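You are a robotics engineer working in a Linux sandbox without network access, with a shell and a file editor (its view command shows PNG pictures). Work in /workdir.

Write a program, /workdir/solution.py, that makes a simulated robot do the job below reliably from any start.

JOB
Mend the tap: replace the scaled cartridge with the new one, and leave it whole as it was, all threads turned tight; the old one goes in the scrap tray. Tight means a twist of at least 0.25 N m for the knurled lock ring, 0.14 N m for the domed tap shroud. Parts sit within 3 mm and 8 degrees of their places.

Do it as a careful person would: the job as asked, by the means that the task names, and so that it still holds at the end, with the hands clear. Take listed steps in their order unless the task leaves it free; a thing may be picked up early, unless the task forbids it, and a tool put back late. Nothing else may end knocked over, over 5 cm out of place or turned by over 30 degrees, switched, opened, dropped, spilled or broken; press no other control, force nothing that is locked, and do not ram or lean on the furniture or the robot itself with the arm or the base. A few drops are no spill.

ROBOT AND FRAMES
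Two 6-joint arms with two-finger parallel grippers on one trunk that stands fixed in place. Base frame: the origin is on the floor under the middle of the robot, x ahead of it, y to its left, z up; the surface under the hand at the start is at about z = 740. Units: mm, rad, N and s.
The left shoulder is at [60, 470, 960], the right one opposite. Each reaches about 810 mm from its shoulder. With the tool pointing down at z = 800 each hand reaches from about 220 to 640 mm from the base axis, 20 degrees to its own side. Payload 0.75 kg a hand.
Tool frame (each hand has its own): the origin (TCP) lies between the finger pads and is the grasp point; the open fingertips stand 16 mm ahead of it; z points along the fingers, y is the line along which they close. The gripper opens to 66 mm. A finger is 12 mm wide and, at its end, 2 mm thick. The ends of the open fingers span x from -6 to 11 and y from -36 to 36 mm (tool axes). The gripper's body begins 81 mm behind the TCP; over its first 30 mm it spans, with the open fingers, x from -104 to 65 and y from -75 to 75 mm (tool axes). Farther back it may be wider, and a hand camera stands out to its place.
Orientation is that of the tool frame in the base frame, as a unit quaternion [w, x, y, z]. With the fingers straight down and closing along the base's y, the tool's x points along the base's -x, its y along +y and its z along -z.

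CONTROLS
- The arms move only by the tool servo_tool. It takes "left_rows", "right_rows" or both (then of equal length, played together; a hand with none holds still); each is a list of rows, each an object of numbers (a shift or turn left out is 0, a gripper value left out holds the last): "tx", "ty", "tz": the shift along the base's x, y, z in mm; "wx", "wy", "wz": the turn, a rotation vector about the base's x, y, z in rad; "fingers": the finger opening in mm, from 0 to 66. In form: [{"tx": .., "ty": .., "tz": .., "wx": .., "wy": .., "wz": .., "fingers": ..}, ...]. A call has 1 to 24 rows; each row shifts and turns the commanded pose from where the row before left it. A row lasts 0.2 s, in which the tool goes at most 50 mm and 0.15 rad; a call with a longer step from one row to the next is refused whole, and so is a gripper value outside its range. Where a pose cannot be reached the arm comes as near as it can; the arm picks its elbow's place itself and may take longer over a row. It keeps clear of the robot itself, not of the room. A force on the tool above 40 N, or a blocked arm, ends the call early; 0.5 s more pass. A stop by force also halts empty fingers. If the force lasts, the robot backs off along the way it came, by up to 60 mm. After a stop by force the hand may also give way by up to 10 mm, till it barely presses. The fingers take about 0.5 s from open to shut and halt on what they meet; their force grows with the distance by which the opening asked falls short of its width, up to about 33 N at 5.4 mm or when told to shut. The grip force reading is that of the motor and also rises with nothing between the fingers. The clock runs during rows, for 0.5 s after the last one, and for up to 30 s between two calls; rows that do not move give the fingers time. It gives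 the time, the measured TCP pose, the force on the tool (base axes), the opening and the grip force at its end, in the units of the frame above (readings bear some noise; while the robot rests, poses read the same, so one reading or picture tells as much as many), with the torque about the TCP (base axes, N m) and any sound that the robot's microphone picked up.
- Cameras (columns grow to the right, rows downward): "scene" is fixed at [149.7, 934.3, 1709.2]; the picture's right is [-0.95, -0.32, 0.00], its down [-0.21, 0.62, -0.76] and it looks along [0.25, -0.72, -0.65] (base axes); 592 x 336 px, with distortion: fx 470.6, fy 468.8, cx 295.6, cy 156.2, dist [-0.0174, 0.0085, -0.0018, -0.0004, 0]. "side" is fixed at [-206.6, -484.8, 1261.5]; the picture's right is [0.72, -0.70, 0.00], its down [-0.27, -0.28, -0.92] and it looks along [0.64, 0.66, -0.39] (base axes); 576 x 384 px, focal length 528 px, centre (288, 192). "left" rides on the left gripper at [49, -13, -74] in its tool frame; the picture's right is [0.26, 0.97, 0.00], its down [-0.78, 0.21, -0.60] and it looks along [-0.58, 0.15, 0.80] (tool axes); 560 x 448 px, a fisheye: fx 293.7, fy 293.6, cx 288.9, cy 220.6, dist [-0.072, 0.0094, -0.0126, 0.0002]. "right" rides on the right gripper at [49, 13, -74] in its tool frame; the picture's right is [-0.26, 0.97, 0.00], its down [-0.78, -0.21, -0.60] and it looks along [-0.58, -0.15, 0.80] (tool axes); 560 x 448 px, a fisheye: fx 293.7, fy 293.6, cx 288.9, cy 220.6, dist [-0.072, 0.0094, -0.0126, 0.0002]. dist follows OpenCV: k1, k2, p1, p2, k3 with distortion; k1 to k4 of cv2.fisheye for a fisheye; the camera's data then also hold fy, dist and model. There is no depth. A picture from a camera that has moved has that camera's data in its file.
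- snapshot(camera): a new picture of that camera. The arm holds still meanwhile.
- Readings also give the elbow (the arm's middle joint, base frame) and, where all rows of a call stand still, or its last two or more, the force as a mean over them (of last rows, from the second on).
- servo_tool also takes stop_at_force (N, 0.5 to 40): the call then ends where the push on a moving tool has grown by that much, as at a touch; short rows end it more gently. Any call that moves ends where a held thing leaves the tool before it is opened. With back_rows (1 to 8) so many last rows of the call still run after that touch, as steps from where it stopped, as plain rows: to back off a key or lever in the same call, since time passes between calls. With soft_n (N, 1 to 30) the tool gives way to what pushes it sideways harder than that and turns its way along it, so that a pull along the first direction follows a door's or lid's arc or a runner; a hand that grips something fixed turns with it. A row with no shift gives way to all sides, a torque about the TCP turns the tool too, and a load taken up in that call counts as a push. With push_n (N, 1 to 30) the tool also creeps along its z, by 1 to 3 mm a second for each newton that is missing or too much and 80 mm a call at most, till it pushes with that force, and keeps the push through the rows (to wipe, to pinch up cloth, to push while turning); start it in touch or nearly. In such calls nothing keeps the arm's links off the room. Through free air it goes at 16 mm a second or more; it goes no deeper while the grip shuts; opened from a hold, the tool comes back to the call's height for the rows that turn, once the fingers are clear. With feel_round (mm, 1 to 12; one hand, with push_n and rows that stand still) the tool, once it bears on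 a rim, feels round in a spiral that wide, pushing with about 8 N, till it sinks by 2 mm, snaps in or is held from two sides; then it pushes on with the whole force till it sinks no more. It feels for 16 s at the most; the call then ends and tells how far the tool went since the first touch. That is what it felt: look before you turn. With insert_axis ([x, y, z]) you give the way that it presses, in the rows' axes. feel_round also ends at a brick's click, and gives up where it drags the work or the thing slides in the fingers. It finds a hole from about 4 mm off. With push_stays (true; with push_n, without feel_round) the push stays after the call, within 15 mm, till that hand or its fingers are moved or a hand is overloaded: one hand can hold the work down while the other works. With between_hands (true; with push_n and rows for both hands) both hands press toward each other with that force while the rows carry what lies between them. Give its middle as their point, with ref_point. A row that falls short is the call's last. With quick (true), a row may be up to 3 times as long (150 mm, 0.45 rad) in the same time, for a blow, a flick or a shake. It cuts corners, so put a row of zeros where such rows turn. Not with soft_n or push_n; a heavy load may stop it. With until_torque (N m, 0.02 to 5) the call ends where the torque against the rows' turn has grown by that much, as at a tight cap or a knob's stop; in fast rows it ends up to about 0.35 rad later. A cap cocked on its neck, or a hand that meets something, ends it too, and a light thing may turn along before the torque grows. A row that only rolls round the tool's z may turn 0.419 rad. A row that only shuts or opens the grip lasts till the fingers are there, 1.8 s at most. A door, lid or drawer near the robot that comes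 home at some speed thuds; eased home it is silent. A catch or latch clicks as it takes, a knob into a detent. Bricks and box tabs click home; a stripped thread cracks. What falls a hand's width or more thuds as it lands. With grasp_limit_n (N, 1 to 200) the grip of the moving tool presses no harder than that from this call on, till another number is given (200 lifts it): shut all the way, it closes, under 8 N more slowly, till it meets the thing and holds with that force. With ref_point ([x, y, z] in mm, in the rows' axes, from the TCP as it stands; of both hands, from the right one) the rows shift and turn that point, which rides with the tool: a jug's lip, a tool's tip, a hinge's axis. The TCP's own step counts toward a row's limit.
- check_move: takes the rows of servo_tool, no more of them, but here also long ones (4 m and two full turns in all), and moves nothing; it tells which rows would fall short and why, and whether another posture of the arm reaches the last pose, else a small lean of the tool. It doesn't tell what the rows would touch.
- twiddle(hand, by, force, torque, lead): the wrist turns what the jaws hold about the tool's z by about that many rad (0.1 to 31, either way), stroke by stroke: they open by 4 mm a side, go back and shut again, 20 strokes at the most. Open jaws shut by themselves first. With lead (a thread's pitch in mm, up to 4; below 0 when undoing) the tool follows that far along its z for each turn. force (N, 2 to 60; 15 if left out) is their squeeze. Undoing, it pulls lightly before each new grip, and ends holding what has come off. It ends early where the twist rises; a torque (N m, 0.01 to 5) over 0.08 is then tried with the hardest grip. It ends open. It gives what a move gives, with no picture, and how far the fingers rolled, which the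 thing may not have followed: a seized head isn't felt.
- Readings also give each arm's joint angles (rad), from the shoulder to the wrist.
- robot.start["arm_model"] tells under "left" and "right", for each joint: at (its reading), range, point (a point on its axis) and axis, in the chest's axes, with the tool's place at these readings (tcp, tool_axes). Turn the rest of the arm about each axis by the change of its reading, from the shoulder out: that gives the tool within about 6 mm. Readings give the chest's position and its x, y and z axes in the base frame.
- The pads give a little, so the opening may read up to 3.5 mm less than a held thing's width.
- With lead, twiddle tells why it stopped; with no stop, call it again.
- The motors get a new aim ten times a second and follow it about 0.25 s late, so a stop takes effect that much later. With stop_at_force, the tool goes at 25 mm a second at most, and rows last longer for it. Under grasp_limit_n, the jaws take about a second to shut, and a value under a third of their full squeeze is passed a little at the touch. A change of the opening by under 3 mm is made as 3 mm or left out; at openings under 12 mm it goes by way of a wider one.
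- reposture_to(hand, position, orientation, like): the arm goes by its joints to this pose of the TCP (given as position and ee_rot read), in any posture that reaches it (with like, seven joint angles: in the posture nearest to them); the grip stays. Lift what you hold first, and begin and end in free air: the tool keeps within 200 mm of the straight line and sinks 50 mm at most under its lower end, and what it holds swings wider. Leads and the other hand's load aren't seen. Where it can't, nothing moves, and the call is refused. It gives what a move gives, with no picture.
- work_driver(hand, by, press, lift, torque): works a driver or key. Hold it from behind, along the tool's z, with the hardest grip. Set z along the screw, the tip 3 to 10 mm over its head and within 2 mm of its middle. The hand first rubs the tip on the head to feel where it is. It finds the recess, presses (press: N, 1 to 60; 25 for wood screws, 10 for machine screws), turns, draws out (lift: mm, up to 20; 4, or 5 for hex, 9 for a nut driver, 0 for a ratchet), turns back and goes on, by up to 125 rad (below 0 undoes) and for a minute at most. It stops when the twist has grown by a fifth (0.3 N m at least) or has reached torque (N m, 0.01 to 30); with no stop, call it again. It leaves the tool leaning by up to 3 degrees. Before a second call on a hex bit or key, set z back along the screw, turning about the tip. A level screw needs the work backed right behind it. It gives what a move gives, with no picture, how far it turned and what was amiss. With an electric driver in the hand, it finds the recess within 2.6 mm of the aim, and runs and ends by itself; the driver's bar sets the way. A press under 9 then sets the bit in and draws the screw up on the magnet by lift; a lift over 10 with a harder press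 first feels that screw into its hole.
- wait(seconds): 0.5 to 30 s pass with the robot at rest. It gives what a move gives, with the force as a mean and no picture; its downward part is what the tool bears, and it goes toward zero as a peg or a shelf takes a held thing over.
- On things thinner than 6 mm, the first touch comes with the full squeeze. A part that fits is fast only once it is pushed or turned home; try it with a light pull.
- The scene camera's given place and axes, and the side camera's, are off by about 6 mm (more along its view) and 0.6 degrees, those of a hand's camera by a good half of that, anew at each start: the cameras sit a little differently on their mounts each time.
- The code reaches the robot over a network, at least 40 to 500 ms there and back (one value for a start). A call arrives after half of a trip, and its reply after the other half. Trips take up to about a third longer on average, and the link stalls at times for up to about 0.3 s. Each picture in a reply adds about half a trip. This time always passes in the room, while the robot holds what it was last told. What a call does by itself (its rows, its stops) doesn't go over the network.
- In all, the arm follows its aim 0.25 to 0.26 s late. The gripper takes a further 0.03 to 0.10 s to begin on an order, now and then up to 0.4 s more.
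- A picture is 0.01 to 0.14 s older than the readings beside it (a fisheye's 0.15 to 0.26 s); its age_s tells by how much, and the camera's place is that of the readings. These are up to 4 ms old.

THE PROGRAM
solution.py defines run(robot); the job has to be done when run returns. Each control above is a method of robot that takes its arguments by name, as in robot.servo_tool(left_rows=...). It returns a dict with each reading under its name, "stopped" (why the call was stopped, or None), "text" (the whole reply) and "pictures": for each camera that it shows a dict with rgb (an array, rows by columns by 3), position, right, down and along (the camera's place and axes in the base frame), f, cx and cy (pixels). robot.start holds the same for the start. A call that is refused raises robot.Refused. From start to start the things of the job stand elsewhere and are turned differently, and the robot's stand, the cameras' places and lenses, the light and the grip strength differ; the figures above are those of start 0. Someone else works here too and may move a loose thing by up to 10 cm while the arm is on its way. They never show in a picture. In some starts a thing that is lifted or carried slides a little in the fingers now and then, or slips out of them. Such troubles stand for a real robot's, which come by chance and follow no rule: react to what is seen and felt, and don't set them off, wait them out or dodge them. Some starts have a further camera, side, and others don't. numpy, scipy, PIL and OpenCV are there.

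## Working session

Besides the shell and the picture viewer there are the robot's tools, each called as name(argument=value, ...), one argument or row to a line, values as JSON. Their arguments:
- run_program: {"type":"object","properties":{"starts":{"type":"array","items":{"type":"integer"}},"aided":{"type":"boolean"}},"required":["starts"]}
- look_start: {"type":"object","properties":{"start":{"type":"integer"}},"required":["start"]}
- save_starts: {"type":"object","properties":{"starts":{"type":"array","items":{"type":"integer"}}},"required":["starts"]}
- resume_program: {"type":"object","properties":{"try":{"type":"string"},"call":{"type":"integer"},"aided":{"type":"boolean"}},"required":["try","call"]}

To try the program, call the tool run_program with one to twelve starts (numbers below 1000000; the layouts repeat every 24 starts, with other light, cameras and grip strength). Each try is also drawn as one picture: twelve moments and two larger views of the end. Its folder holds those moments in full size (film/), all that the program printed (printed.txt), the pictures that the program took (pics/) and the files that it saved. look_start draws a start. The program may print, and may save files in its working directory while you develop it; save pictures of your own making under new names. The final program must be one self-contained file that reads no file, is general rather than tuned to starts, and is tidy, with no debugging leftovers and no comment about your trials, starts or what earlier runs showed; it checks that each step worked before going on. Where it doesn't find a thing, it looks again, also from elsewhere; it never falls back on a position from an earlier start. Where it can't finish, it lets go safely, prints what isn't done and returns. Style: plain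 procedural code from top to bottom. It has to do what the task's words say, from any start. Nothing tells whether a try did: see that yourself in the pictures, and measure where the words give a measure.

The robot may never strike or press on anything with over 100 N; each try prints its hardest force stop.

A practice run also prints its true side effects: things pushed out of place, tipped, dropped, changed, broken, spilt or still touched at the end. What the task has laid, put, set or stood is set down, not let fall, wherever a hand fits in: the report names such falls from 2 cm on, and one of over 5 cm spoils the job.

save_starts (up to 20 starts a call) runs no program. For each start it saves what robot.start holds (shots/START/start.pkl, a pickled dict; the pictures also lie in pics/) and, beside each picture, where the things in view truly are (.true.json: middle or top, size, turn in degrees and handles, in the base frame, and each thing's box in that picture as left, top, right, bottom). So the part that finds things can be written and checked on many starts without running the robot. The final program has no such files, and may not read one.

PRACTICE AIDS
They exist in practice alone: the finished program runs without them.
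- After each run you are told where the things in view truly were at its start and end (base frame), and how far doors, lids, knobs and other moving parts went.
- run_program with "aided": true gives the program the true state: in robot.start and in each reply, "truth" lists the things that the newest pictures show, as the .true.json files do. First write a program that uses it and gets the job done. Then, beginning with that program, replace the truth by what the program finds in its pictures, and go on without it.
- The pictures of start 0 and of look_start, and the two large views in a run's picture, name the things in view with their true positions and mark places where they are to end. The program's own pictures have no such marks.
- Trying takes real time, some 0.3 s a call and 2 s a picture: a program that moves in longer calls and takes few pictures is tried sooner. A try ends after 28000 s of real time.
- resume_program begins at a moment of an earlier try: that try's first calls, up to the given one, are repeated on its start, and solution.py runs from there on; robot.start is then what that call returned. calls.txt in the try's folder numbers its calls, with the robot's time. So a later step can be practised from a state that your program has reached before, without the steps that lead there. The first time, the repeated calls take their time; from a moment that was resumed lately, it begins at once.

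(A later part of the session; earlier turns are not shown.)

```bash
cd /workdir; cat build.sh; wc -l src/*.py; ls runs | tail -12
```

```text
#!/bin/bash
# usage: build.sh experiment.py  (dev build);  build.sh final
cd /workdir/src; cat a_arm.py <(echo; echo) b_cam.py <(echo) bz_parts.py c_see.py c2_fit.py d_room.py e_find.py f_handle.py g_job.py > ../tmp/clean.py
cat ../tmp/clean.py dev.py <(echo) > ../tmp/sol.py
if [ "$1" = final ]; then cp ../tmp/clean.py ../solution.py; else cat ../tmp/sol.py ${1:+../$1} > ../solution.py; fi
  311 src/a_arm.py
  237 src/b_cam.py
  113 src/bz_parts.py
   94 src/c2_fit.py
  124 src/c_see.py
  127 src/d_room.py
  127 src/dev.py
  152 src/e_find.py
  216 src/f_handle.py
  363 src/g_job.py
 1864 total
049_start1010
049_start1011
050_start1011
051_start79
052_start100
052_start101
052_start102
052_start103
052_start96
052_start97
052_start98
052_start99
```

```bash
cd /workdir; cat src/f_handle.py
```

```text
# ---------------------------------------------------------------- handling parts
LEANS = (0.0, 0.2, -0.2, 0.35, -0.35, 0.5, -0.5, 0.6, -0.6, 0.7, -0.7, 0.8, 0.9)


def holds(part):
    """Where a resting part can be gripped: a point and a line of closing in its frame, the opening, and a cost."""
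    if part is not LEVER:
        level = bearing(part.R[2]) + np.pi / 2
        ways = [(UP * part.hold, heading(level + angle), part.width, 0) for angle in np.arange(0, 6.2, np.pi / 16)]
        ends = [UP * part.height / 2 + heading(level) * shift for shift in (-12, 12) if part.pitch]
        return ways + [(point, side * UP, part.height - 1, 6) for point in ends for side in (-1, 1)]
    best = np.pi / 2 if tilt_of(part.R) < 1.0 else 0.87
    ways = [(UP * part.hold, heading(side * angle), part.width, 3 * abs(angle - best))
            for angle in (0.87, 1.2, np.pi / 2) for side in (-1, 1)]
    ways += [(np.array([45, 0, 18]), UP, 7.0, 0), (np.array([70, 0, 18]), UP, 7.0, 3), (UP * 12.5, UP, 23.5, 2)]
    ways += [(np.array([x, 0, 18]), heading(np.pi / 2), 12.0, cost) for x, cost in ((45, 3), (70, 5))]
    return [(point, side * line, width, cost) for point, line, width, cost in ways for side in (-1, 1)]


def opening_for(width):
    return min(OPEN, width + 22)


def grip_pose(part, point, R):
    """Where the TCP has to be to grip a part at this point of it, without the fingertips reaching below the part."""
    p = part.p + part.R @ point - R @ [0 if part.pitch else PAD_X - 1, 0, TIP - 8]
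    lowest = part.p[2] + (part.hull @ part.R[2]).min() + part.margin
    return p + UP * max(0, lowest - p[2] - (finger_tips(OPEN) @ R[2]).min())


def grip_axes(part, line, lean):
    y = part.R @ line
    z = turn(-y * lean) @ unit(y * y[2] - UP)
    return np.array([np.cross(y, z), y, z]).T


def grips(hand, part, lean):
    """The ways in which a hand can grip a resting part at this lean, the best first. In tight spots it opens less."""
    posts, found = obstacles(part), []
    for point, line, width, cost in holds(part):
        R = grip_axes(part, line, lean)
        p = grip_pose(part, point, R)
        for opening, extra in ((opening_for(width), 0), (width + 11, 4)) if abs(R[2, 1]) < 0.5 else ():
            extra += awkwardness(hand, p, R, hand_points(opening), posts) + abs(lean) + 5 * abs(R[2, 1])
            if np.isfinite(extra):
                found.append(SimpleNamespace(cost=cost + extra, hand=hand, point=point, line=line, width=width,
                                             opening=opening, lean=lean, held=((part.p - p) @ R, R.T @ part.R)))
                break
    return sorted(found, key=lambda grip: grip.cost)


def best_placing(hand, part, held, width, goal, least=np.inf):
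    """The best pose from which a hand can leave its load at a goal (upright, lying or upside down), or None."""
    offset, axes = held
    hull, posts = offset + part.hull @ axes.T, obstacles(part)
    points, middle = np.vstack([hand_points(opening_for(width)), hull]), middle_of(part, offset, axes)
    swing, best = unit(np.cross(UP, axes[:, 2])), None
    for lying, tipping in ((0, part.tipping), (1, 0.25), (2, 0)):
        angle = np.arccos(np.clip(-axes[2, 2], -1, 1)) - lying * np.pi / 2
        for tilt in np.arange(0, tipping + 0.01, 0.05):
            lean = angle - np.sign(angle) * tilt
            level = DOWN @ turn(swing * lean)
            depth = -min((hull @ level[2]).min(), (finger_tips(opening_for(width)) @ level[2]).min() - 0.5)
            base = 8 * lying + 4 * tilt + abs(lean)
            if abs(lean) > 0.92 or base > least or lying == 1 and depth + middle @ level[2] > part.radius + 10:
                continue
            for roll in np.arange(-2.8, 2.9, 0.2):
                R = about_z(outward(hand, goal) + roll) @ level
                p = at(goal - R @ middle, goal[2] + depth)
                cost = base + lying * abs(R @ axes[:, 2] @ heading(outward(hand, goal)))
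                cost += awkwardness(hand, p, R, points, posts) if cost < least else 0
                if cost < least:
                    least, best = cost, SimpleNamespace(cost=cost, p=p, R=R)
    return best


def close_on(hand, part, width):
    """Grip a part and note how it lies in the hand."""
    part.gripped = set_fingers(hand, 0, grasp_limit_n=part.squeeze)
    if abs(part.gripped - width) > 2.5:
        let_go(hand, width)
        raise Trouble("the fingers did not close on the %s" % part.name)
    p, R = tool(hand)
    part.held = ((part.p - p) @ R, R.T @ part.R)


def let_go(hand, width):
    relax(hand)
    set_fingers(hand, opening_for(width))
    S.load[hand] = None


def in_hand(hand):
    """Check that a hand still has its load, and note where that is. A cartridge that slides is caught by its stem."""
    part, width = S.load[hand], width_of(hand)
    if part in (OLD, NEW) and 7 < width < 15 < part.gripped:
        part.held, part.gripped = (part.held[0] - part.held[1][:, 2] * 21, part.held[1]), width
    if abs(width - part.gripped) > 3:
        raise Trouble("the %s has slipped" % part.name)
    p, R = tool(hand)
    part.p, part.R = p + R @ part.held[0], R @ part.held[1]
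    return part.p


def made_out(fit):
    return fit.edges > 0.25


def see_load(hand):
    """Measure how the load lies in the hand. A slide is believed only if it explains the picture clearly better."""
    part, view = S.load[hand], look(hand)
    middle, (p, R) = middle_of(part, in_hand(hand), part.R), tool(hand)
    loose = [1.5, 0.6, 1.5, 0.015, 0.06, spin_spread(part)]
    pitched = [turn(R[:, 1] * pitch) @ part.R for pitch in np.arange(-0.6, 0.61, 0.15)]
    guesses = [(middle - axes[:, 2] * part.height / 2 + grid(8, 0, 14) @ R.T, axes) for axes in pitched]
    fit = refine(part, [view], part.p, part.R, [0.8, 0.6, 0.5, 0.01, 0.02, spin_spread(part)], R)
    for slid in refine(part, [view], part.p, part.R, loose, R), best_fit(part, [view], guesses, loose, R, keep=5):
        fit = slid if slid.edges > fit.edges + 0.025 else fit
    if made_out(fit):
        part.held = ((fit.p - p) @ R, R.T @ fit.R)
        in_hand(hand)


def clear_of(part, p, R):
    """The place back along the tool's z at which the fingertips are clear of a part."""
    return p + R[:, 2] * (((part.p + part.hull @ part.R.T - p) @ R[:, 2]).min() - TIP - 18)


def pick_up(part, grip):
    hand = grip.hand
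    use(hand)
    R = grip_axes(part, grip.line, grip.lean)
    travel(hand, clear_of(part, grip_pose(part, grip.point, R), R), R)
    set_fingers(hand, grip.opening)
    if not locate(part, [look(hand)]):
        raise Trouble("the %s is not where it was" % part.name)
    R = grip_axes(part, grip.line, grip.lean)
    p = grip_pose(part, grip.point, R)
    above = clear_of(part, p, R) + R[:, 2] * 8
    move(hand, above, R)
    trim(hand, above, R, across=1.5, along=3, angle=0.03)
    move(hand, p - R[:, 2] * 3, R, step=8)
    trim(hand, p, R)
    close_on(hand, part, grip.width)
    part.place, S.load[hand] = "hand", part
    move(hand, p - R[:, 2] * 25, R, step=12)


def placing_of(hand, goal):
    part = S.load[hand]
    placing = best_placing(hand, part, part.held, part.gripped, goal)
    if not placing:
        raise Trouble("the %s cannot be put down there" % part.name)
    return placing


def set_down(hand, goal):
    """Lower the load till it rests at a goal, let go, and see how it has come to rest."""
    part = S.load[hand]
    placing = placing_of(hand, goal)
    travel(hand, placing.p + UP * 25, placing.R)
    see_load(hand)
    placing = placing_of(hand, goal)
    p, R = placing.p, placing.R
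    if np.linalg.norm(turn_vector(R @ tool(hand)[1].T)) > 0.3:
        travel(hand, p + UP * 25, R)
    move(hand, p + UP * 10, R, step=8)
    trim(hand, p + UP * 8, R, across=2, along=2, angle=0.03)
    for push in (1, 3, 5, 7):
        before = in_hand(hand)[2]
        move(hand, p - UP * push, R, step=3, rest=2, free=False)
        if before - in_hand(hand)[2] < 0.4 or tool(hand)[0][2] < p[2] + 0.6:
            break
    if tool(hand)[0][2] > p[2] + 14:
        cv2.circle(S.chart[1], np.int32(goal[:2] - CHART_ORIGIN)[::-1], 20, 0, -1)     # no longer bare table
        raise Trouble("something is in the way of the %s" % part.name)
    let_go(hand, part.gripped)
    part.place = "table"
    move(hand, clear_of(part, p, R), R, step=12)
    stands = tilt_of(part.R) < 0.08
    if stands:
        part.p, part.R = at(part.p, goal[2]), about_z(bearing(part.R[:, 0]))
    if not (stands and locate(part, [look(hand)])):
        search(part)


def carry(part, goals):
    """Take a resting part to the first of these goals that suits, as upright as may be. Tells if there was a way."""
    least, choice = np.inf, None
    for hand, lean in product(HANDS, LEANS):
        for grip, (rank, goal) in product(grips(hand, part, lean)[:4 if part is LEVER else 2], enumerate(goals)):
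            cost = grip.cost + 4 * rank
            if cost < least and apart(goal, S.shoulder[hand]) < 740:
                placing = best_placing(hand, part, grip.held, grip.width, goal, least - cost)
                if placing:
                    least, choice = cost + placing.cost, (grip, goal)
    if choice:
        grip, goal = choice
        pick_up(part, grip)
        set_down(grip.hand, goal)
    return choice is not None


def ferry(part, *goals):
    """Carry a resting part to one of these goals or else to a free place. Parts that hem it in are carried off."""
    loose = [other for other in PARTS if other is not part and other.place == "table" and not in_tray(other)]
    gaps = [(room(part.p + part.hull @ part.R.T, posts_for(other)), other) for other in loose]
    neighbours = [other for gap, other in sorted(gaps, key=lambda pair: pair[0]) if gap < 50]
    while not carry(part, [*goals, *spots_for(part)]):
        if not neighbours:
            raise Trouble("no hand can take hold of the %s" % part.name)
        other = neighbours.pop(0)
        search(other)
        carry(other, spots_for(other))
```

```bash
cd /workdir; cat src/g_job.py
```

```text
# ---------------------------------------------------------------- work at the tap, all with the left hand
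STROKE = 2.4          # the wrist rolls this far to either side when it turns a thread
TIGHT = {LOCK.name: 0.42, SHROUD.name: 0.32}     # N m beyond the wrist's own friction


def roll_left():
    """How far the left hand is rolled out of the plane of its arm."""
    return joints("left")[5]


def pose_for(part, z, axes):
    """The pose of the tool at which the held part is on the tap's axis, at this height and with these axes."""
    R = axes @ part.held[1].T
    return at(S.axis, z) - R @ part.held[0], R


def reach_onto_tap(part, R):
    """Bring the open fingers round a part that is on the tap."""
    use("left")
    part.p, part.R = at(S.axis, part.p[2]), about_z(bearing(part.R[:, 0]))
    p = grip_pose(part, UP * part.hold, R)
    above = at(p, max(935, clear_of(part, p, R)[2]))
    travel("left", above, R)
    set_fingers("left", opening_for(part.width))
    trim("left", above, R, across=1.5, along=3, angle=0.03)
    move("left", p + UP * 2, R, step=12)


def grip_on_tap(part, R):
    trim("left", grip_pose(part, UP * part.hold, R), R)
    close_on("left", part, part.width)


def unscrew(part):
    """Turn a part anticlockwise, stroke by stroke and under a light pull, till it follows the pull."""
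    R = hand_axes("left", S.axis, -STROKE)
    reach_onto_tap(part, R)
    for _ in range(8):
        grip_on_tap(part, R)
        p = tool("left")[0]
        move("left", p + UP * 7, step=4, rest=2, free=False)
        spin("left", 2 * STROKE, rest=2)
        if tool("left")[0][2] > p[2] + 2.5:
            move("left", p + UP * 16, step=4, rest=2, free=False)
            if tool("left")[0][2] > p[2] + 10:
                return
        let_go("left", part.width)
        part.p[2] = min(part.p[2] + 0.76 * part.pitch, max(part.p[2], part.seat + 3 * part.pitch))
        spin("left", -2 * STROKE)
    raise Trouble("the %s does not come unscrewed" % part.name)


def draw_off(part):
    """Draw the gripped part straight up off the tap, pulling harder step by step."""
    axes = about_z(bearing((tool("left")[1] @ part.held[1])[:, 0]))
    for lift in (12, 20, 28, 36):
        z = in_hand("left")[2]
        move("left", *pose_for(part, min(z + lift, max(z, part.entry) + lift), axes), step=4, rest=2, free=False)
        if in_hand("left")[2] > part.entry + 3:
            move("left", *pose_for(part, max(part.clear, part.p[2]), axes), step=12)
            return
    let_go("left", part.gripped)
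    raise Trouble("the %s does not come off" % part.name)


def take_off(part):
    if part.place != "tap":
        return
    if tilt_of(part.R) > 0.12 or apart(part.p, S.axis) > 3:
        return ferry(part)
    if part.pitch:
        unscrew(part)
    else:
        R = about_z(wrap(bearing(part.R[:, 0]), np.pi) if part is LEVER else S.yaw) @ DOWN
        reach_onto_tap(part, R)
        grip_on_tap(part, R)
    part.place, S.load["left"] = "hand", part
    draw_off(part)
    set_down("left", spots_for(part)[0])


def scrap(part):
    """Set a part down in the tray, which is looked for anew after each move."""
    take_off(part)
    see_tray()
    for _ in range(4):
        if in_tray(part):
            return
        ferry(part, at(S.tray[0], TRAY_FLOOR))
        see_tray()
    raise Trouble("the %s is not in the tray" % part.name)


def see_tray():
    use("right")
    set_fingers("right", OPEN)
    views = []
    for x, y, roll in [(380, -130, -0.4), (400, -250, 0.5), (430, 0, -1.5), *LOOKOUTS["right"]]:
        travel("right", at((x, y), 1000), hand_axes("right", (x, y), roll))
        views.append(look("right"))
        found = find_tray(views)
        if found and len(views) > 1:
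            S.tray = found
            return
    raise Trouble("the scrap tray cannot be found")


def fitting_axes(part, held):
    """The axes that a held part is to have on the tap."""
    if part in (NEW, LEVER):
        return about_z(S.yaw + np.pi)
    return about_z(bearing((hand_axes("left", S.axis, 0.7) @ held[1])[:, 0]))


def fetch(part):
    """Take a part straight from above, in a way that suits the tap. If need be, first stand it upright within reach."""
    for _ in range(5):
        if part is NEW:
            search(part)
        if tilt_of(part.R) < 0.08 and grips("left", part, 0.0):
            choices = []
            for grip in grips("left", part, 0.0):
                R = fitting_axes(part, grip.held) @ grip.held[1].T
                if grip.width == part.width:
                    choices.append((grip.cost + 2 * strain("left", at(S.axis, 880), R), grip))
            cost, grip = min(choices, key=lambda choice: choice[0], default=(np.inf, None))
            if np.isfinite(cost):
                return pick_up(part, grip)
        ferry(part)
    raise Trouble("the %s cannot be stood upright" % part.name)


def line_up(part, nudge):
    """Hold a part just over where it starts to fit, as it is seen to lie in the hand. Gives the pose for its seat."""
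    for z, across in ((part.clear - 4, 1.5), (part.entry + 5, 0.6)):
        p, R = pose_for(part, z, fitting_axes(part, part.held))
        move("left", p, R, step=8)
        trim("left", p, R, part.held[0], across=across, along=2)
        see_load("left")
        if part.held[1][2, 2] > -np.cos(0.2):
            raise Trouble("the %s has turned in the fingers" % part.name)
    p, R = pose_for(part, part.seat, fitting_axes(part, part.held))
    trim("left", p + nudge + UP * (part.entry + 5 - part.seat), R, part.held[0], along=2)
    return p + nudge, R


def sink(part, p, R):
    """Lower a lined-up part in short steps, which never press it hard. Tells whether it went down as far as it should.

    Only the cartridge needs more: a wiggle for its lug and a growing push for its seal.
    """
    resting = 3 * part.pitch
    efforts = [(0, 0), (6, 0), (9, 0.06), (9, -0.06), (15, 0), (21, 0), (26, 0), (31, 0)]
    for force, wiggle in efforts if part is NEW else efforts[:1]:
        for _ in range(9):
            height = in_hand("left")[2] - part.seat
            bear("left", p + UP * max(height - 8, resting - 5), about_z(wiggle) @ R, force)
            if in_hand("left")[2] - part.seat > height - 1:
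                break
        if not 0.7 < part.p[2] - part.seat < 18:
            break
    return part.p[2] < part.seat + resting + (6 if part is LEVER else 3)


def lower_onto_tap(part):
    """Put the held part on the tap. After a miss it is mostly tried a little off the axis, each time another way."""
    travel("left", *pose_for(part, part.clear, fitting_axes(part, part.held)))
    for _ in range(6):
        if sink(part, *line_up(part, heading(2.4 * S.misses) * (1.0 if S.misses % 3 else 0.0))):
            let_go("left", part.gripped)
            part.p, part.R, part.place = at(S.axis, part.seat + 3 * part.pitch), fitting_axes(part, part.held), "tap"
            S.misses = 0
            return
        S.misses += 1
        draw_off(part)
    raise Trouble("the %s does not go onto the tap" % part.name)


def screw_on(part):
    """Turn a part clockwise, stroke by stroke and at first under a light push, till it is tight."""
    R = hand_axes("left", S.axis, STROKE)
    turned, idle = 0.0, []
    for _ in range(8):
        spin("left", STROKE - roll_left())
        grip_on_tap(part, R)
        if turned < 7:
            move("left", tool("left")[0] - UP * 5, step=3, free=False)
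        start = roll_left()
        while roll_left() > 0.3 - STROKE:
            if not spin("left", -min(1.3, roll_left() + STROKE), step=0.06, rest=2, until_torque=0.15):
                idle.append(S.reading["left_moment"][2])
                continue
            friction = np.clip(np.median(idle) if idle else 0.15, 0.05, 0.25)
            for _ in range(20):
                if S.reading["left_moment"][2] - friction > TIGHT[part.name]:
                    set_fingers("left", opening_for(part.width))
                    return
                spin("left", -0.02 * part.pitch, step=0.02, rest=2)
        turned += start - roll_left()
        let_go("left", part.width)
        part.p[2] = max(part.seat, part.p[2] - part.pitch * (start - roll_left()) / (2 * np.pi))
    raise Trouble("the %s does not come tight" % part.name)


def press_home(part):
    """Press on the top of a part with the shut fingertips, harder and harder, till it snaps in or bears a firm push."""
    R = about_z(S.yaw) @ DOWN
    p = at(S.axis, part.seat + part.height + TIP) - R @ [PAD_X, 0, 0]
    travel("left", p + UP * 30, R)
    set_fingers("left", 0, grasp_limit_n=15)
    trim("left", p + UP * 15, R, np.array([PAD_X, 0, TIP]), across=1.0, along=3)
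    move("left", p + UP * 2, R, step=4, free=False)
    for force in range(0, 37, 6):
        if S.snapped or bear("left", p, R, force):
            break
    relax("left")
    move("left", p + UP * 30, R, step=12)


def sits(part, slack=2.2):
    """Whether a part was last seen straight on the tap, the right way round and no more than this above its seat."""
    turned = abs(wrap(bearing(part.R[:, 0]) - S.yaw - np.pi)) if part in (NEW, LEVER) else 0
    return (part.place == "tap" and part.p[2] < part.seat + slack and apart(part.p, S.axis) < 2.2
            and tilt_of(part.R) < 0.1 and turned < 0.12)


def put_on(part):
    if not sits(part, {NEW.name: 9, LEVER.name: 6}.get(part.name, 2.2 + 3 * part.pitch)):
        take_off(part)
        fetch(part)
        S.snapped = False
        lower_onto_tap(part)
    elif part.pitch:
        reach_onto_tap(part, hand_axes("left", S.axis, STROKE))
    if part.pitch:
        screw_on(part)
    move("left", clear_of(part, *tool("left")), step=15)
    if part in (NEW, LEVER):
        press_home(part)
    if not found_on_tap(part):
        raise Trouble("the %s is not on the tap" % part.name)
    if not sits(part) or part is LEVER and not S.snapped:
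        take_off(part)
        raise Trouble("the %s did not sit right" % part.name)


# ---------------------------------------------------------------- the job
def survey_poses(hand, rows):
    """Poses from rows of x, y, z, roll and lean, which are mirrored for the right hand."""
    side = -SIDE[hand]
    return [(at((x, side * y), z), hand_axes(hand, (x, side * y), side * roll, lean)) for x, y, z, roll, lean in rows]


def survey_for(what, find, rounds):
    """Survey with the left hand, round after round, till a thing is found."""
    for rows in rounds:
        survey("left", survey_poses("left", rows))
        found = find()
        if found is not None:
            return found
    raise Trouble("%s cannot be found" % what)


def measure_tap(near):
    finish_survey("left")
    return find_tap(S.views, near)


def get_bearings():
    """Measure both arms, and find the tap, the tray and the new cartridge."""
    for hand in HANDS:
        set_fingers(hand, OPEN)
    move("right", HOME["right"], hand_axes("right", HOME["right"]))
    block = survey_for("the tap", lambda: find_block(S.views), [
        [(380, 260, 1050, 0.3, 0), (380, 170, 1050, 0.3, 0), (400, 70, 1030, 0.1, 0.1), (430, 140, 1000, -0.7, 0)],
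        [(420, 220, 1020, -1.5, 0), (450, 300, 1020, -0.8, 0), (400, 120, 1020, 1.2, 0)]])
    S.axis, yaw = survey_for("the tap's axis", lambda: measure_tap(block), [
        [(*block, 965, roll, 0) for roll in (-0.5, 0.7, 2.0)]
        + [(420, 330, 960, 1.0, 0), (370, 400, 880, 0, 0), (400, 440, 880, -1.2, 0.25)],
        [(400, 400, 990, 0, 0)] + [(*block, 990, roll, 0) for roll in (-2.2, -1.2, 0.1, 1.4)]])
    close = [view for view in S.views if apart(view.p, S.axis) < 100]
    shown = [evidence(LEVER, close, at(S.axis, LEVER.seat), about_z(yaw + half), 2)[0, 0] for half in (np.pi, 0)]
    S.yaw = yaw + np.pi * np.argmax(shown)
    move("left", HOME["left"], hand_axes("left", HOME["left"]))
    survey("right", survey_poses("right", [
        (360, 170, 1040, 0.3, 0), (380, 70, 1030, 0.1, 0.1), (430, 140, 1000, -0.7, 0), (430, 120, 950, 0.8, 0),
        (440, 130, 950, 2.0, 0), (440, 110, 900, 0, 0.3), (360, 100, 880, -0.3, 0), (380, 300, 880, -1.2, 0.25)]))
    finish_survey("right")
    move("right", HOME["right"], hand_axes("right", HOME["right"]))
    for part in PARTS:
        part.p, part.R, part.place = at(S.axis, part.seat), about_z(S.yaw + np.pi), "lost" if part is NEW else "tap"
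    S.tray = find_tray(S.views)
    if not S.tray:
        see_tray()
    NEW.p = at([*sightings(NEW, S.views, S.axis), S.axis][0], TABLE)
    S.views.clear()
    S.ties.clear()
    search(NEW)


def free_hand(hand):
    """Put down whatever a hand still holds, or else open it, and draw it back."""
    relax(hand)
    part, (p, R) = S.load[hand], tool(hand)
    at_tap = apart(p, S.axis) < 30 and p[2] < 975
    if part is not None and width_of(hand) > 3 and (not at_tap or abs(width_of(hand) - part.gripped) < 3):
        part.gripped = width_of(hand)
        if at_tap:
            draw_off(part)
        set_down(hand, spots_for(part)[0] if hand == "left" else staging_spot(part))
    else:
        if part is not None:
            part.p, part.place = p + R @ part.held[0], "lost"
        let_go(hand, width_of(hand) if part is None else part.gripped)
        move(hand, p - R[:, 2] * np.clip(1000 - p[2], 0, 70), R, step=12, free=False)


def persist(step, part):
    """Do a step; after a mishap free the hand, find the part again, and go on from how things then stand."""
    trouble = None
    for _ in range(10):
        try:
            if trouble:
                free_hand(S.working)
                search(part)
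            return step(part)
        except Trouble as new:
            trouble = new
            print("Trying again: %s." % trouble)
    raise trouble


def withdraw():
    """Put down what is still held and take the hand out of the way."""
    for step in (free_hand, stow):
        try:
            step(S.working)
        except Trouble as trouble:
            print("While withdrawing: %s." % trouble)


def run(robot):
    steps = [(take_off, part) for part in [*reversed(STACK), OLD]]
    steps += [(scrap, OLD)]
    steps += [(put_on, part) for part in [NEW, *STACK]]
    begin(robot)
    try:
        get_bearings()
    except Trouble as trouble:
        print("Nothing is done: %s." % trouble)
        return
    try:
        while steps:
            persist(*steps[0])
            steps.pop(0)
        print("The tap is mended.")
    except Trouble as trouble:
        print("Giving up: %s." % trouble)
    withdraw()
    for step, part in steps:
        print("Not done: %s the %s." % (step.__name__.replace("_", " "), part.name))
```

```bash
cd /workdir; cat src/a_arm.py
```

```text
"""Mend the mixer tap: strip it, swap the cartridge, and build it up again.

Lengths are in mm and angles in rad. Poses are true ones: the program first
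measures the errors of the arm and its camera against the pattern of the table.
"""
from heapq import nlargest
from itertools import combinations, product
from types import SimpleNamespace

import cv2
import numpy as np
from scipy.ndimage import median_filter
from scipy.spatial.transform import Rotation

# ---------------------------------------------------------------- the robot
HANDS = ("left", "right")
SIDE = {"left": -1, "right": 1}
TABLE = 740.0
UP = np.array([0.0, 0.0, 1.0])
DOWN = np.diag([-1.0, 1.0, -1.0])
LINKS = np.array([[0, 0, 0], [59.55, 0, 300], [300, 0, 0], [0, 0, 0], [0, 0, 0], [199.8, 0, 0]])
JOINT_LOW = np.array([-3.0, -1.7, 0.40, -1.5, 0.3, -2.9])
JOINT_HIGH = np.array([3.0, 1.17, 3.0, 1.5, 2.05, 2.9])
DEAD_BAND = np.array([5.5, 15.0, 9.0, 1.5, 2.0, 5.0]) / 1000   # friction holds a joint this far from its aim
GIVE = np.array([0, 1 / 265, 1 / 227, 0, 0, 0]) / 1000         # how far shoulder and elbow yield to a N mm
TIP = 16.0                                                     # fingertips ahead of the TCP
PAD_X = 3.0                                                    # middle of the pads, along the tool's x
OPEN = 66.0
REACH = 597.0                                                  # from shoulder to wrist, with the elbow still bent

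S = SimpleNamespace()   # all that is known in this run


class Trouble(Exception):
    """A step that could not be done."""


def turn(vector):
    return cv2.Rodrigues(np.asarray(vector, float))[0]


def turn_vector(matrix):
    return Rotation.from_matrix(matrix).as_rotvec()


def about_z(angle):
    return turn(UP * angle)


def wrap(angle, period=2 * np.pi):
    return (angle + period / 2) % period - period / 2


def at(xy, z):
    return np.array([xy[0], xy[1], z], float)


def heading(angle):
    return np.array([np.cos(angle), np.sin(angle), 0.0])


def bearing(vector):
    return np.arctan2(vector[1], vector[0])


def unit(vector):
    return vector / (np.linalg.norm(vector) + 1e-12)


def apart(a, b):
    return np.hypot(a[0] - b[0], a[1] - b[1])


# ---------------------------------------------------------------- kinematics
def forward(hand, q):
    """Tool position, tool axes and Jacobian of the ideal arm."""
    side = SIDE[hand]
    axes = np.array([[0, 0, side], [0, 1, 0], [0, 1, 0], [side, 0, 0], [0, 1, 0], [side, 0, 0]])
    p, R, points, directions = S.shoulder[hand], np.eye(3), [], []
    for axis, link, angle in zip(axes, LINKS, q - np.array([0, 0, np.pi / 2, 0, 0, 0])):
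        points.append(p)
        directions.append(R @ axis)
        R = R @ turn(axis * angle)
        p = p + R @ link
    jacobian = np.r_[np.cross(directions, p - np.array(points)).T, np.transpose(directions)]
    return p, R @ np.array([[0, 0, 1], [0, 1, 0], [-1, 0, 0]]), jacobian


def inverse(hand, p, R, q):
    """Joint angles of the ideal arm for a pose, near q."""
    q, weight = np.array(q, float), np.array([1, 1, 1, 200, 200, 200])
    for _ in range(60):
        here, axes, jacobian = forward(hand, q)
        error = np.r_[p - here, turn_vector(R @ axes.T)] * weight
        if np.linalg.norm(error) < 0.01:
            break
        jacobian = jacobian * weight[:, None]
        step = np.linalg.solve(jacobian.T @ jacobian + 20 * np.eye(6), jacobian.T @ error)
        q += step * min(1, 0.3 / (abs(step).max() + 1e-9))
        q[2] = max(q[2], 0.22)
    return q


def read_pose(hand):
    w, x, y, z = S.reading[hand + "_ee_rot"]
    return np.array(S.reading[hand + "_position"], float), Rotation.from_quat([x, y, z, w]).as_matrix()


def joints(hand):
    return inverse(hand, *read_pose(hand), np.delete(S.reading[hand + "_joint angles"], 2))


def true_pose(hand, q, errors):
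    """The errors: six joint offsets, the camera's shift and turn, the shoulder's shift and turn (mm, mrad)."""
    p, R, _ = forward(hand, q + errors[:6] / 1000)
    lean, shoulder = turn(errors[15:] / 1000), S.shoulder[hand]
    return shoulder + errors[12:15] + lean @ (p - shoulder), lean @ R


def tool(hand):
    return true_pose(hand, joints(hand), S.errors[hand])


def joints_for(hand, p, R, near):
    """The joint readings at which the tool truly has this pose."""
    errors, shoulder = S.errors[hand], S.shoulder[hand]
    lean, offsets = turn(errors[15:] / 1000).T, errors[:6] / 1000
    return inverse(hand, shoulder + lean @ (p - shoulder - errors[12:15]), lean @ R, near + offsets) - offsets


def outward(hand, xy):
    return bearing(at(xy, 0) - S.shoulder[hand])


def hand_axes(hand, xy, roll=0.0, lean=0.0):
    """Fingers down, rolled out of the plane of the arm and leaning away from the hand's camera."""
    return about_z(outward(hand, xy) + roll) @ turn([0, -lean, 0]) @ DOWN


def posture(hand, p, R):
    """The joint readings for a pose with the elbow up and the forearm unrolled."""
    side, out = SIDE[hand], outward(hand, p - 200 * R[:, 2])
    roll = wrap(np.arctan2(R[1, 1], R[0, 1]) - np.pi / 2 - out)
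    return joints_for(hand, p, R, np.array([side * out, 0.6, 1.1, 0, 1.3, -side * roll]))


def stretch(hand, p, R):
    return np.linalg.norm(p - 200 * R[:, 2] - S.shoulder[hand] - S.errors[hand][12:15])


def within_reach(hand, p, R, point=np.zeros(3)):
    """A pose, leant about a point of the tool as far as it takes for the wrist to get there."""
    pivot, hinge = p + R @ point, heading(outward(hand, p) - np.pi / 2)
    for _ in range(150):
        if stretch(hand, p, R) < REACH:
            break
        R = turn(0.004 * hinge) @ R
        p = pivot - R @ point
    return p, R


def strain(hand, p, R):
    """How much a pose twists the wrist and stretches the arm; infinite if it is out of reach."""
    if stretch(hand, p, R) > REACH:
        return np.inf
    q = posture(hand, p, R)
    missed = np.linalg.norm(true_pose(hand, q, S.errors[hand])[0] - p)
    if np.any(q < JOINT_LOW) or np.any(q > JOINT_HIGH) or missed > 0.5:
        return np.inf
    return 0.1 * abs(q[5]) + 0.2 * abs(q[3]) + 0.01 * max(0, stretch(hand, p, R) - 550)


# ---------------------------------------------------------------- motion
def servo(hand, rows, **options):
    for first in range(0, len(rows), 24):
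        try:
            S.reading = S.robot.servo_tool(**{hand + "_rows": rows[first:first + 24]}, **options)
        except S.robot.Refused:
            S.aim[hand] = joints(hand)
            raise Trouble("a move was refused")
        S.snapped |= "snap" in S.reading["text"]
        if S.reading["stopped"]:
            S.aim[hand] = joints(hand)
            if "left the tool" in S.reading["stopped"]:
                raise Trouble("the part slipped out of the fingers")
            break
    return S.reading["stopped"]


def row(shift, spin=(0, 0, 0)):
    return dict(zip(("tx", "ty", "tz", "wx", "wy", "wz"), map(float, (*shift, *spin))))


def command(hand, q):
    """The pose that has to be commanded for the joints to be drawn to q in spite of their weight."""
    radius = 306 * np.sin(q[1] + 0.196) + 300 * np.sin(q[1] + q[2])
    return forward(hand, q - np.array([0, 0.07 * (radius - 200), 0, 0, 14, 0]) / 1000)[:2]


def aim_along(hand, aims, rest=1, **options):
    """Lead the joints' aims through these angles. The arm follows them as far as friction and contact let it."""
    poses, rows = [command(hand, q) for q in [S.aim[hand], *aims]], []
    for (p0, R0), (p1, R1) in zip(poses, poses[1:]):
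        shift, spin = p1 - p0, turn_vector(R1 @ R0.T)
        only_rolls = np.linalg.norm(shift) < 1e-6 and np.linalg.norm(np.cross(spin, R0[:, 2])) < 1e-6
        pieces = int(max(np.linalg.norm(shift) / 49, np.linalg.norm(spin) / (0.41 if only_rolls else 0.148))) + 1
        rows += [row(shift.round(5) / pieces, spin / pieces)] * pieces
    S.aim[hand] = aims[-1]
    return servo(hand, rows + [{}] * rest, **options)


def follow(hand, path, rest=1, free=True, **options):
    """Lead the joints along a path, a row for each point, taking up their dead bands as they reverse.

    In free air the place where the joints end tells anew where their aims lie.
    """
    q = first = joints(hand)
    slack, aims = np.clip(S.aim[hand] - q, -DEAD_BAND, DEAD_BAND), []
    for ahead in path:
        moving = abs(ahead - q) * len(path) > 0.0004
        slack = np.where(moving, DEAD_BAND * np.sign(ahead - q), slack * 0.7 ** (1 / len(path)))
        if not aims and len(path) > 1:
            aims.append(q + slack)
        q = ahead
        aims.append(q + slack)
    stopped = aim_along(hand, aims, rest, **options)
    if free and stopped:
        raise Trouble("the %s arm was stopped on its way" % hand)
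    if free:
        lag = np.clip(S.aim[hand] - joints(hand), -DEAD_BAND, DEAD_BAND)
        S.aim[hand] = joints(hand) + np.where(abs(q - first) > 0.06, slack, lag)
    return stopped


def way(hand, p, R, step):
    """Poses, so many mm apart at the most, on the straight way to a pose. They turn the way that the wrist allows."""
    q, (p0, R0) = joints(hand), tool(hand)
    roll = wrap(bearing(R[:, 1]) - bearing(R0[:, 1]))
    if abs(roll) > 1.0:
        goal = posture(hand, p, R)
        expected = SIDE[hand] * ((goal[0] - q[0]) - (goal[5] - q[5]))
        roll = expected + wrap(roll - expected)
    lean = turn_vector(R @ (about_z(roll) @ R0).T)
    count = int(max(np.linalg.norm(p - p0) / step, (abs(roll) + np.linalg.norm(lean)) / 0.135)) + 1
    shares = np.arange(1, count + 1) / count
    return [(p0 + share * (p - p0), turn(share * lean) @ about_z(share * roll) @ R0) for share in shares]


def trace(hand, poses, **options):
    path, pivot = [joints(hand)], S.load[hand].held[0] if S.load[hand] else np.zeros(3)
    for p, R in poses:
        path.append(joints_for(hand, *within_reach(hand, p, R, pivot), path[-1]))
    return follow(hand, path[1:], **options)


def move(hand, p, R=None, step=35.0, **options):
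    return trace(hand, way(hand, p, tool(hand)[1] if R is None else R, step), **options)


def trim(hand, p, R, point=np.zeros(3), across=0.6, along=1.0, angle=0.016, tries=10):
    """Close in on a pose in free air, above all with this point of the tool.

    The wrist, which sticks least, makes the finest steps.
    """
    (p, R), weight = within_reach(hand, p, R, point), np.array([1, 1, 0.5, 30, 30, 30])
    for _ in range(tries):
        here, axes = tool(hand)
        error = np.r_[p + R @ point - here - axes @ point, turn_vector(R @ axes.T)]
        if np.hypot(*error[:2]) < across and abs(error[2]) < along and np.linalg.norm(error[3:]) < angle:
            return True
        q = joints(hand)
        jacobian = forward(hand, q)[2]
        jacobian[:3] += np.cross(jacobian[3:].T, axes @ point).T
        for used in ([3, 4, 5], [2, 3, 4, 5], [0, 2, 3, 4, 5], [0, 1, 2, 3, 4, 5]):
            step = np.zeros(6)
            step[used] = np.linalg.lstsq(jacobian[:, used] * weight[:, None], error * weight, rcond=0.004)[0]
            left = error - jacobian @ step
            if abs(left[2]) < 0.7 * along and np.linalg.norm(left[3:]) < 0.7 * angle:
                break
        follow(hand, [q + 0.85 * step])
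    return False


def spin(hand, angle, step=2.8, rest=1, **options):
    """Roll the wrist alone, anticlockwise as seen from above."""
    roll = np.array([0, 0, 0, 0, 0, -SIDE[hand] * angle])
    count = int(np.ceil(abs(angle) / step))
    return aim_along(hand, [S.aim[hand] + roll * (k + 1) / count for k in range(count)], rest, **options)


def bear(hand, p, R, force):
    """Go to a pose in touch and push straight down there. Only the joints that carry the push aim beyond the pose."""
    q = joints(hand)
    goal = joints_for(hand, p, R, q) - force * forward(hand, q)[2][2] * GIVE
    return follow(hand, np.linspace(q, goal, 4 + force // 3)[1:], rest=2, free=False)


def relax(hand):
    """Stop pressing on whatever the hand or its load touches."""
    aim_along(hand, [joints(hand)], rest=2)


def set_fingers(hand, opening, **options):
    servo(hand, [{"fingers": float(np.clip(opening, 0, OPEN))}, {}], **options)
    return width_of(hand)


def width_of(hand):
    return S.reading[hand + "_grip_width"]
```

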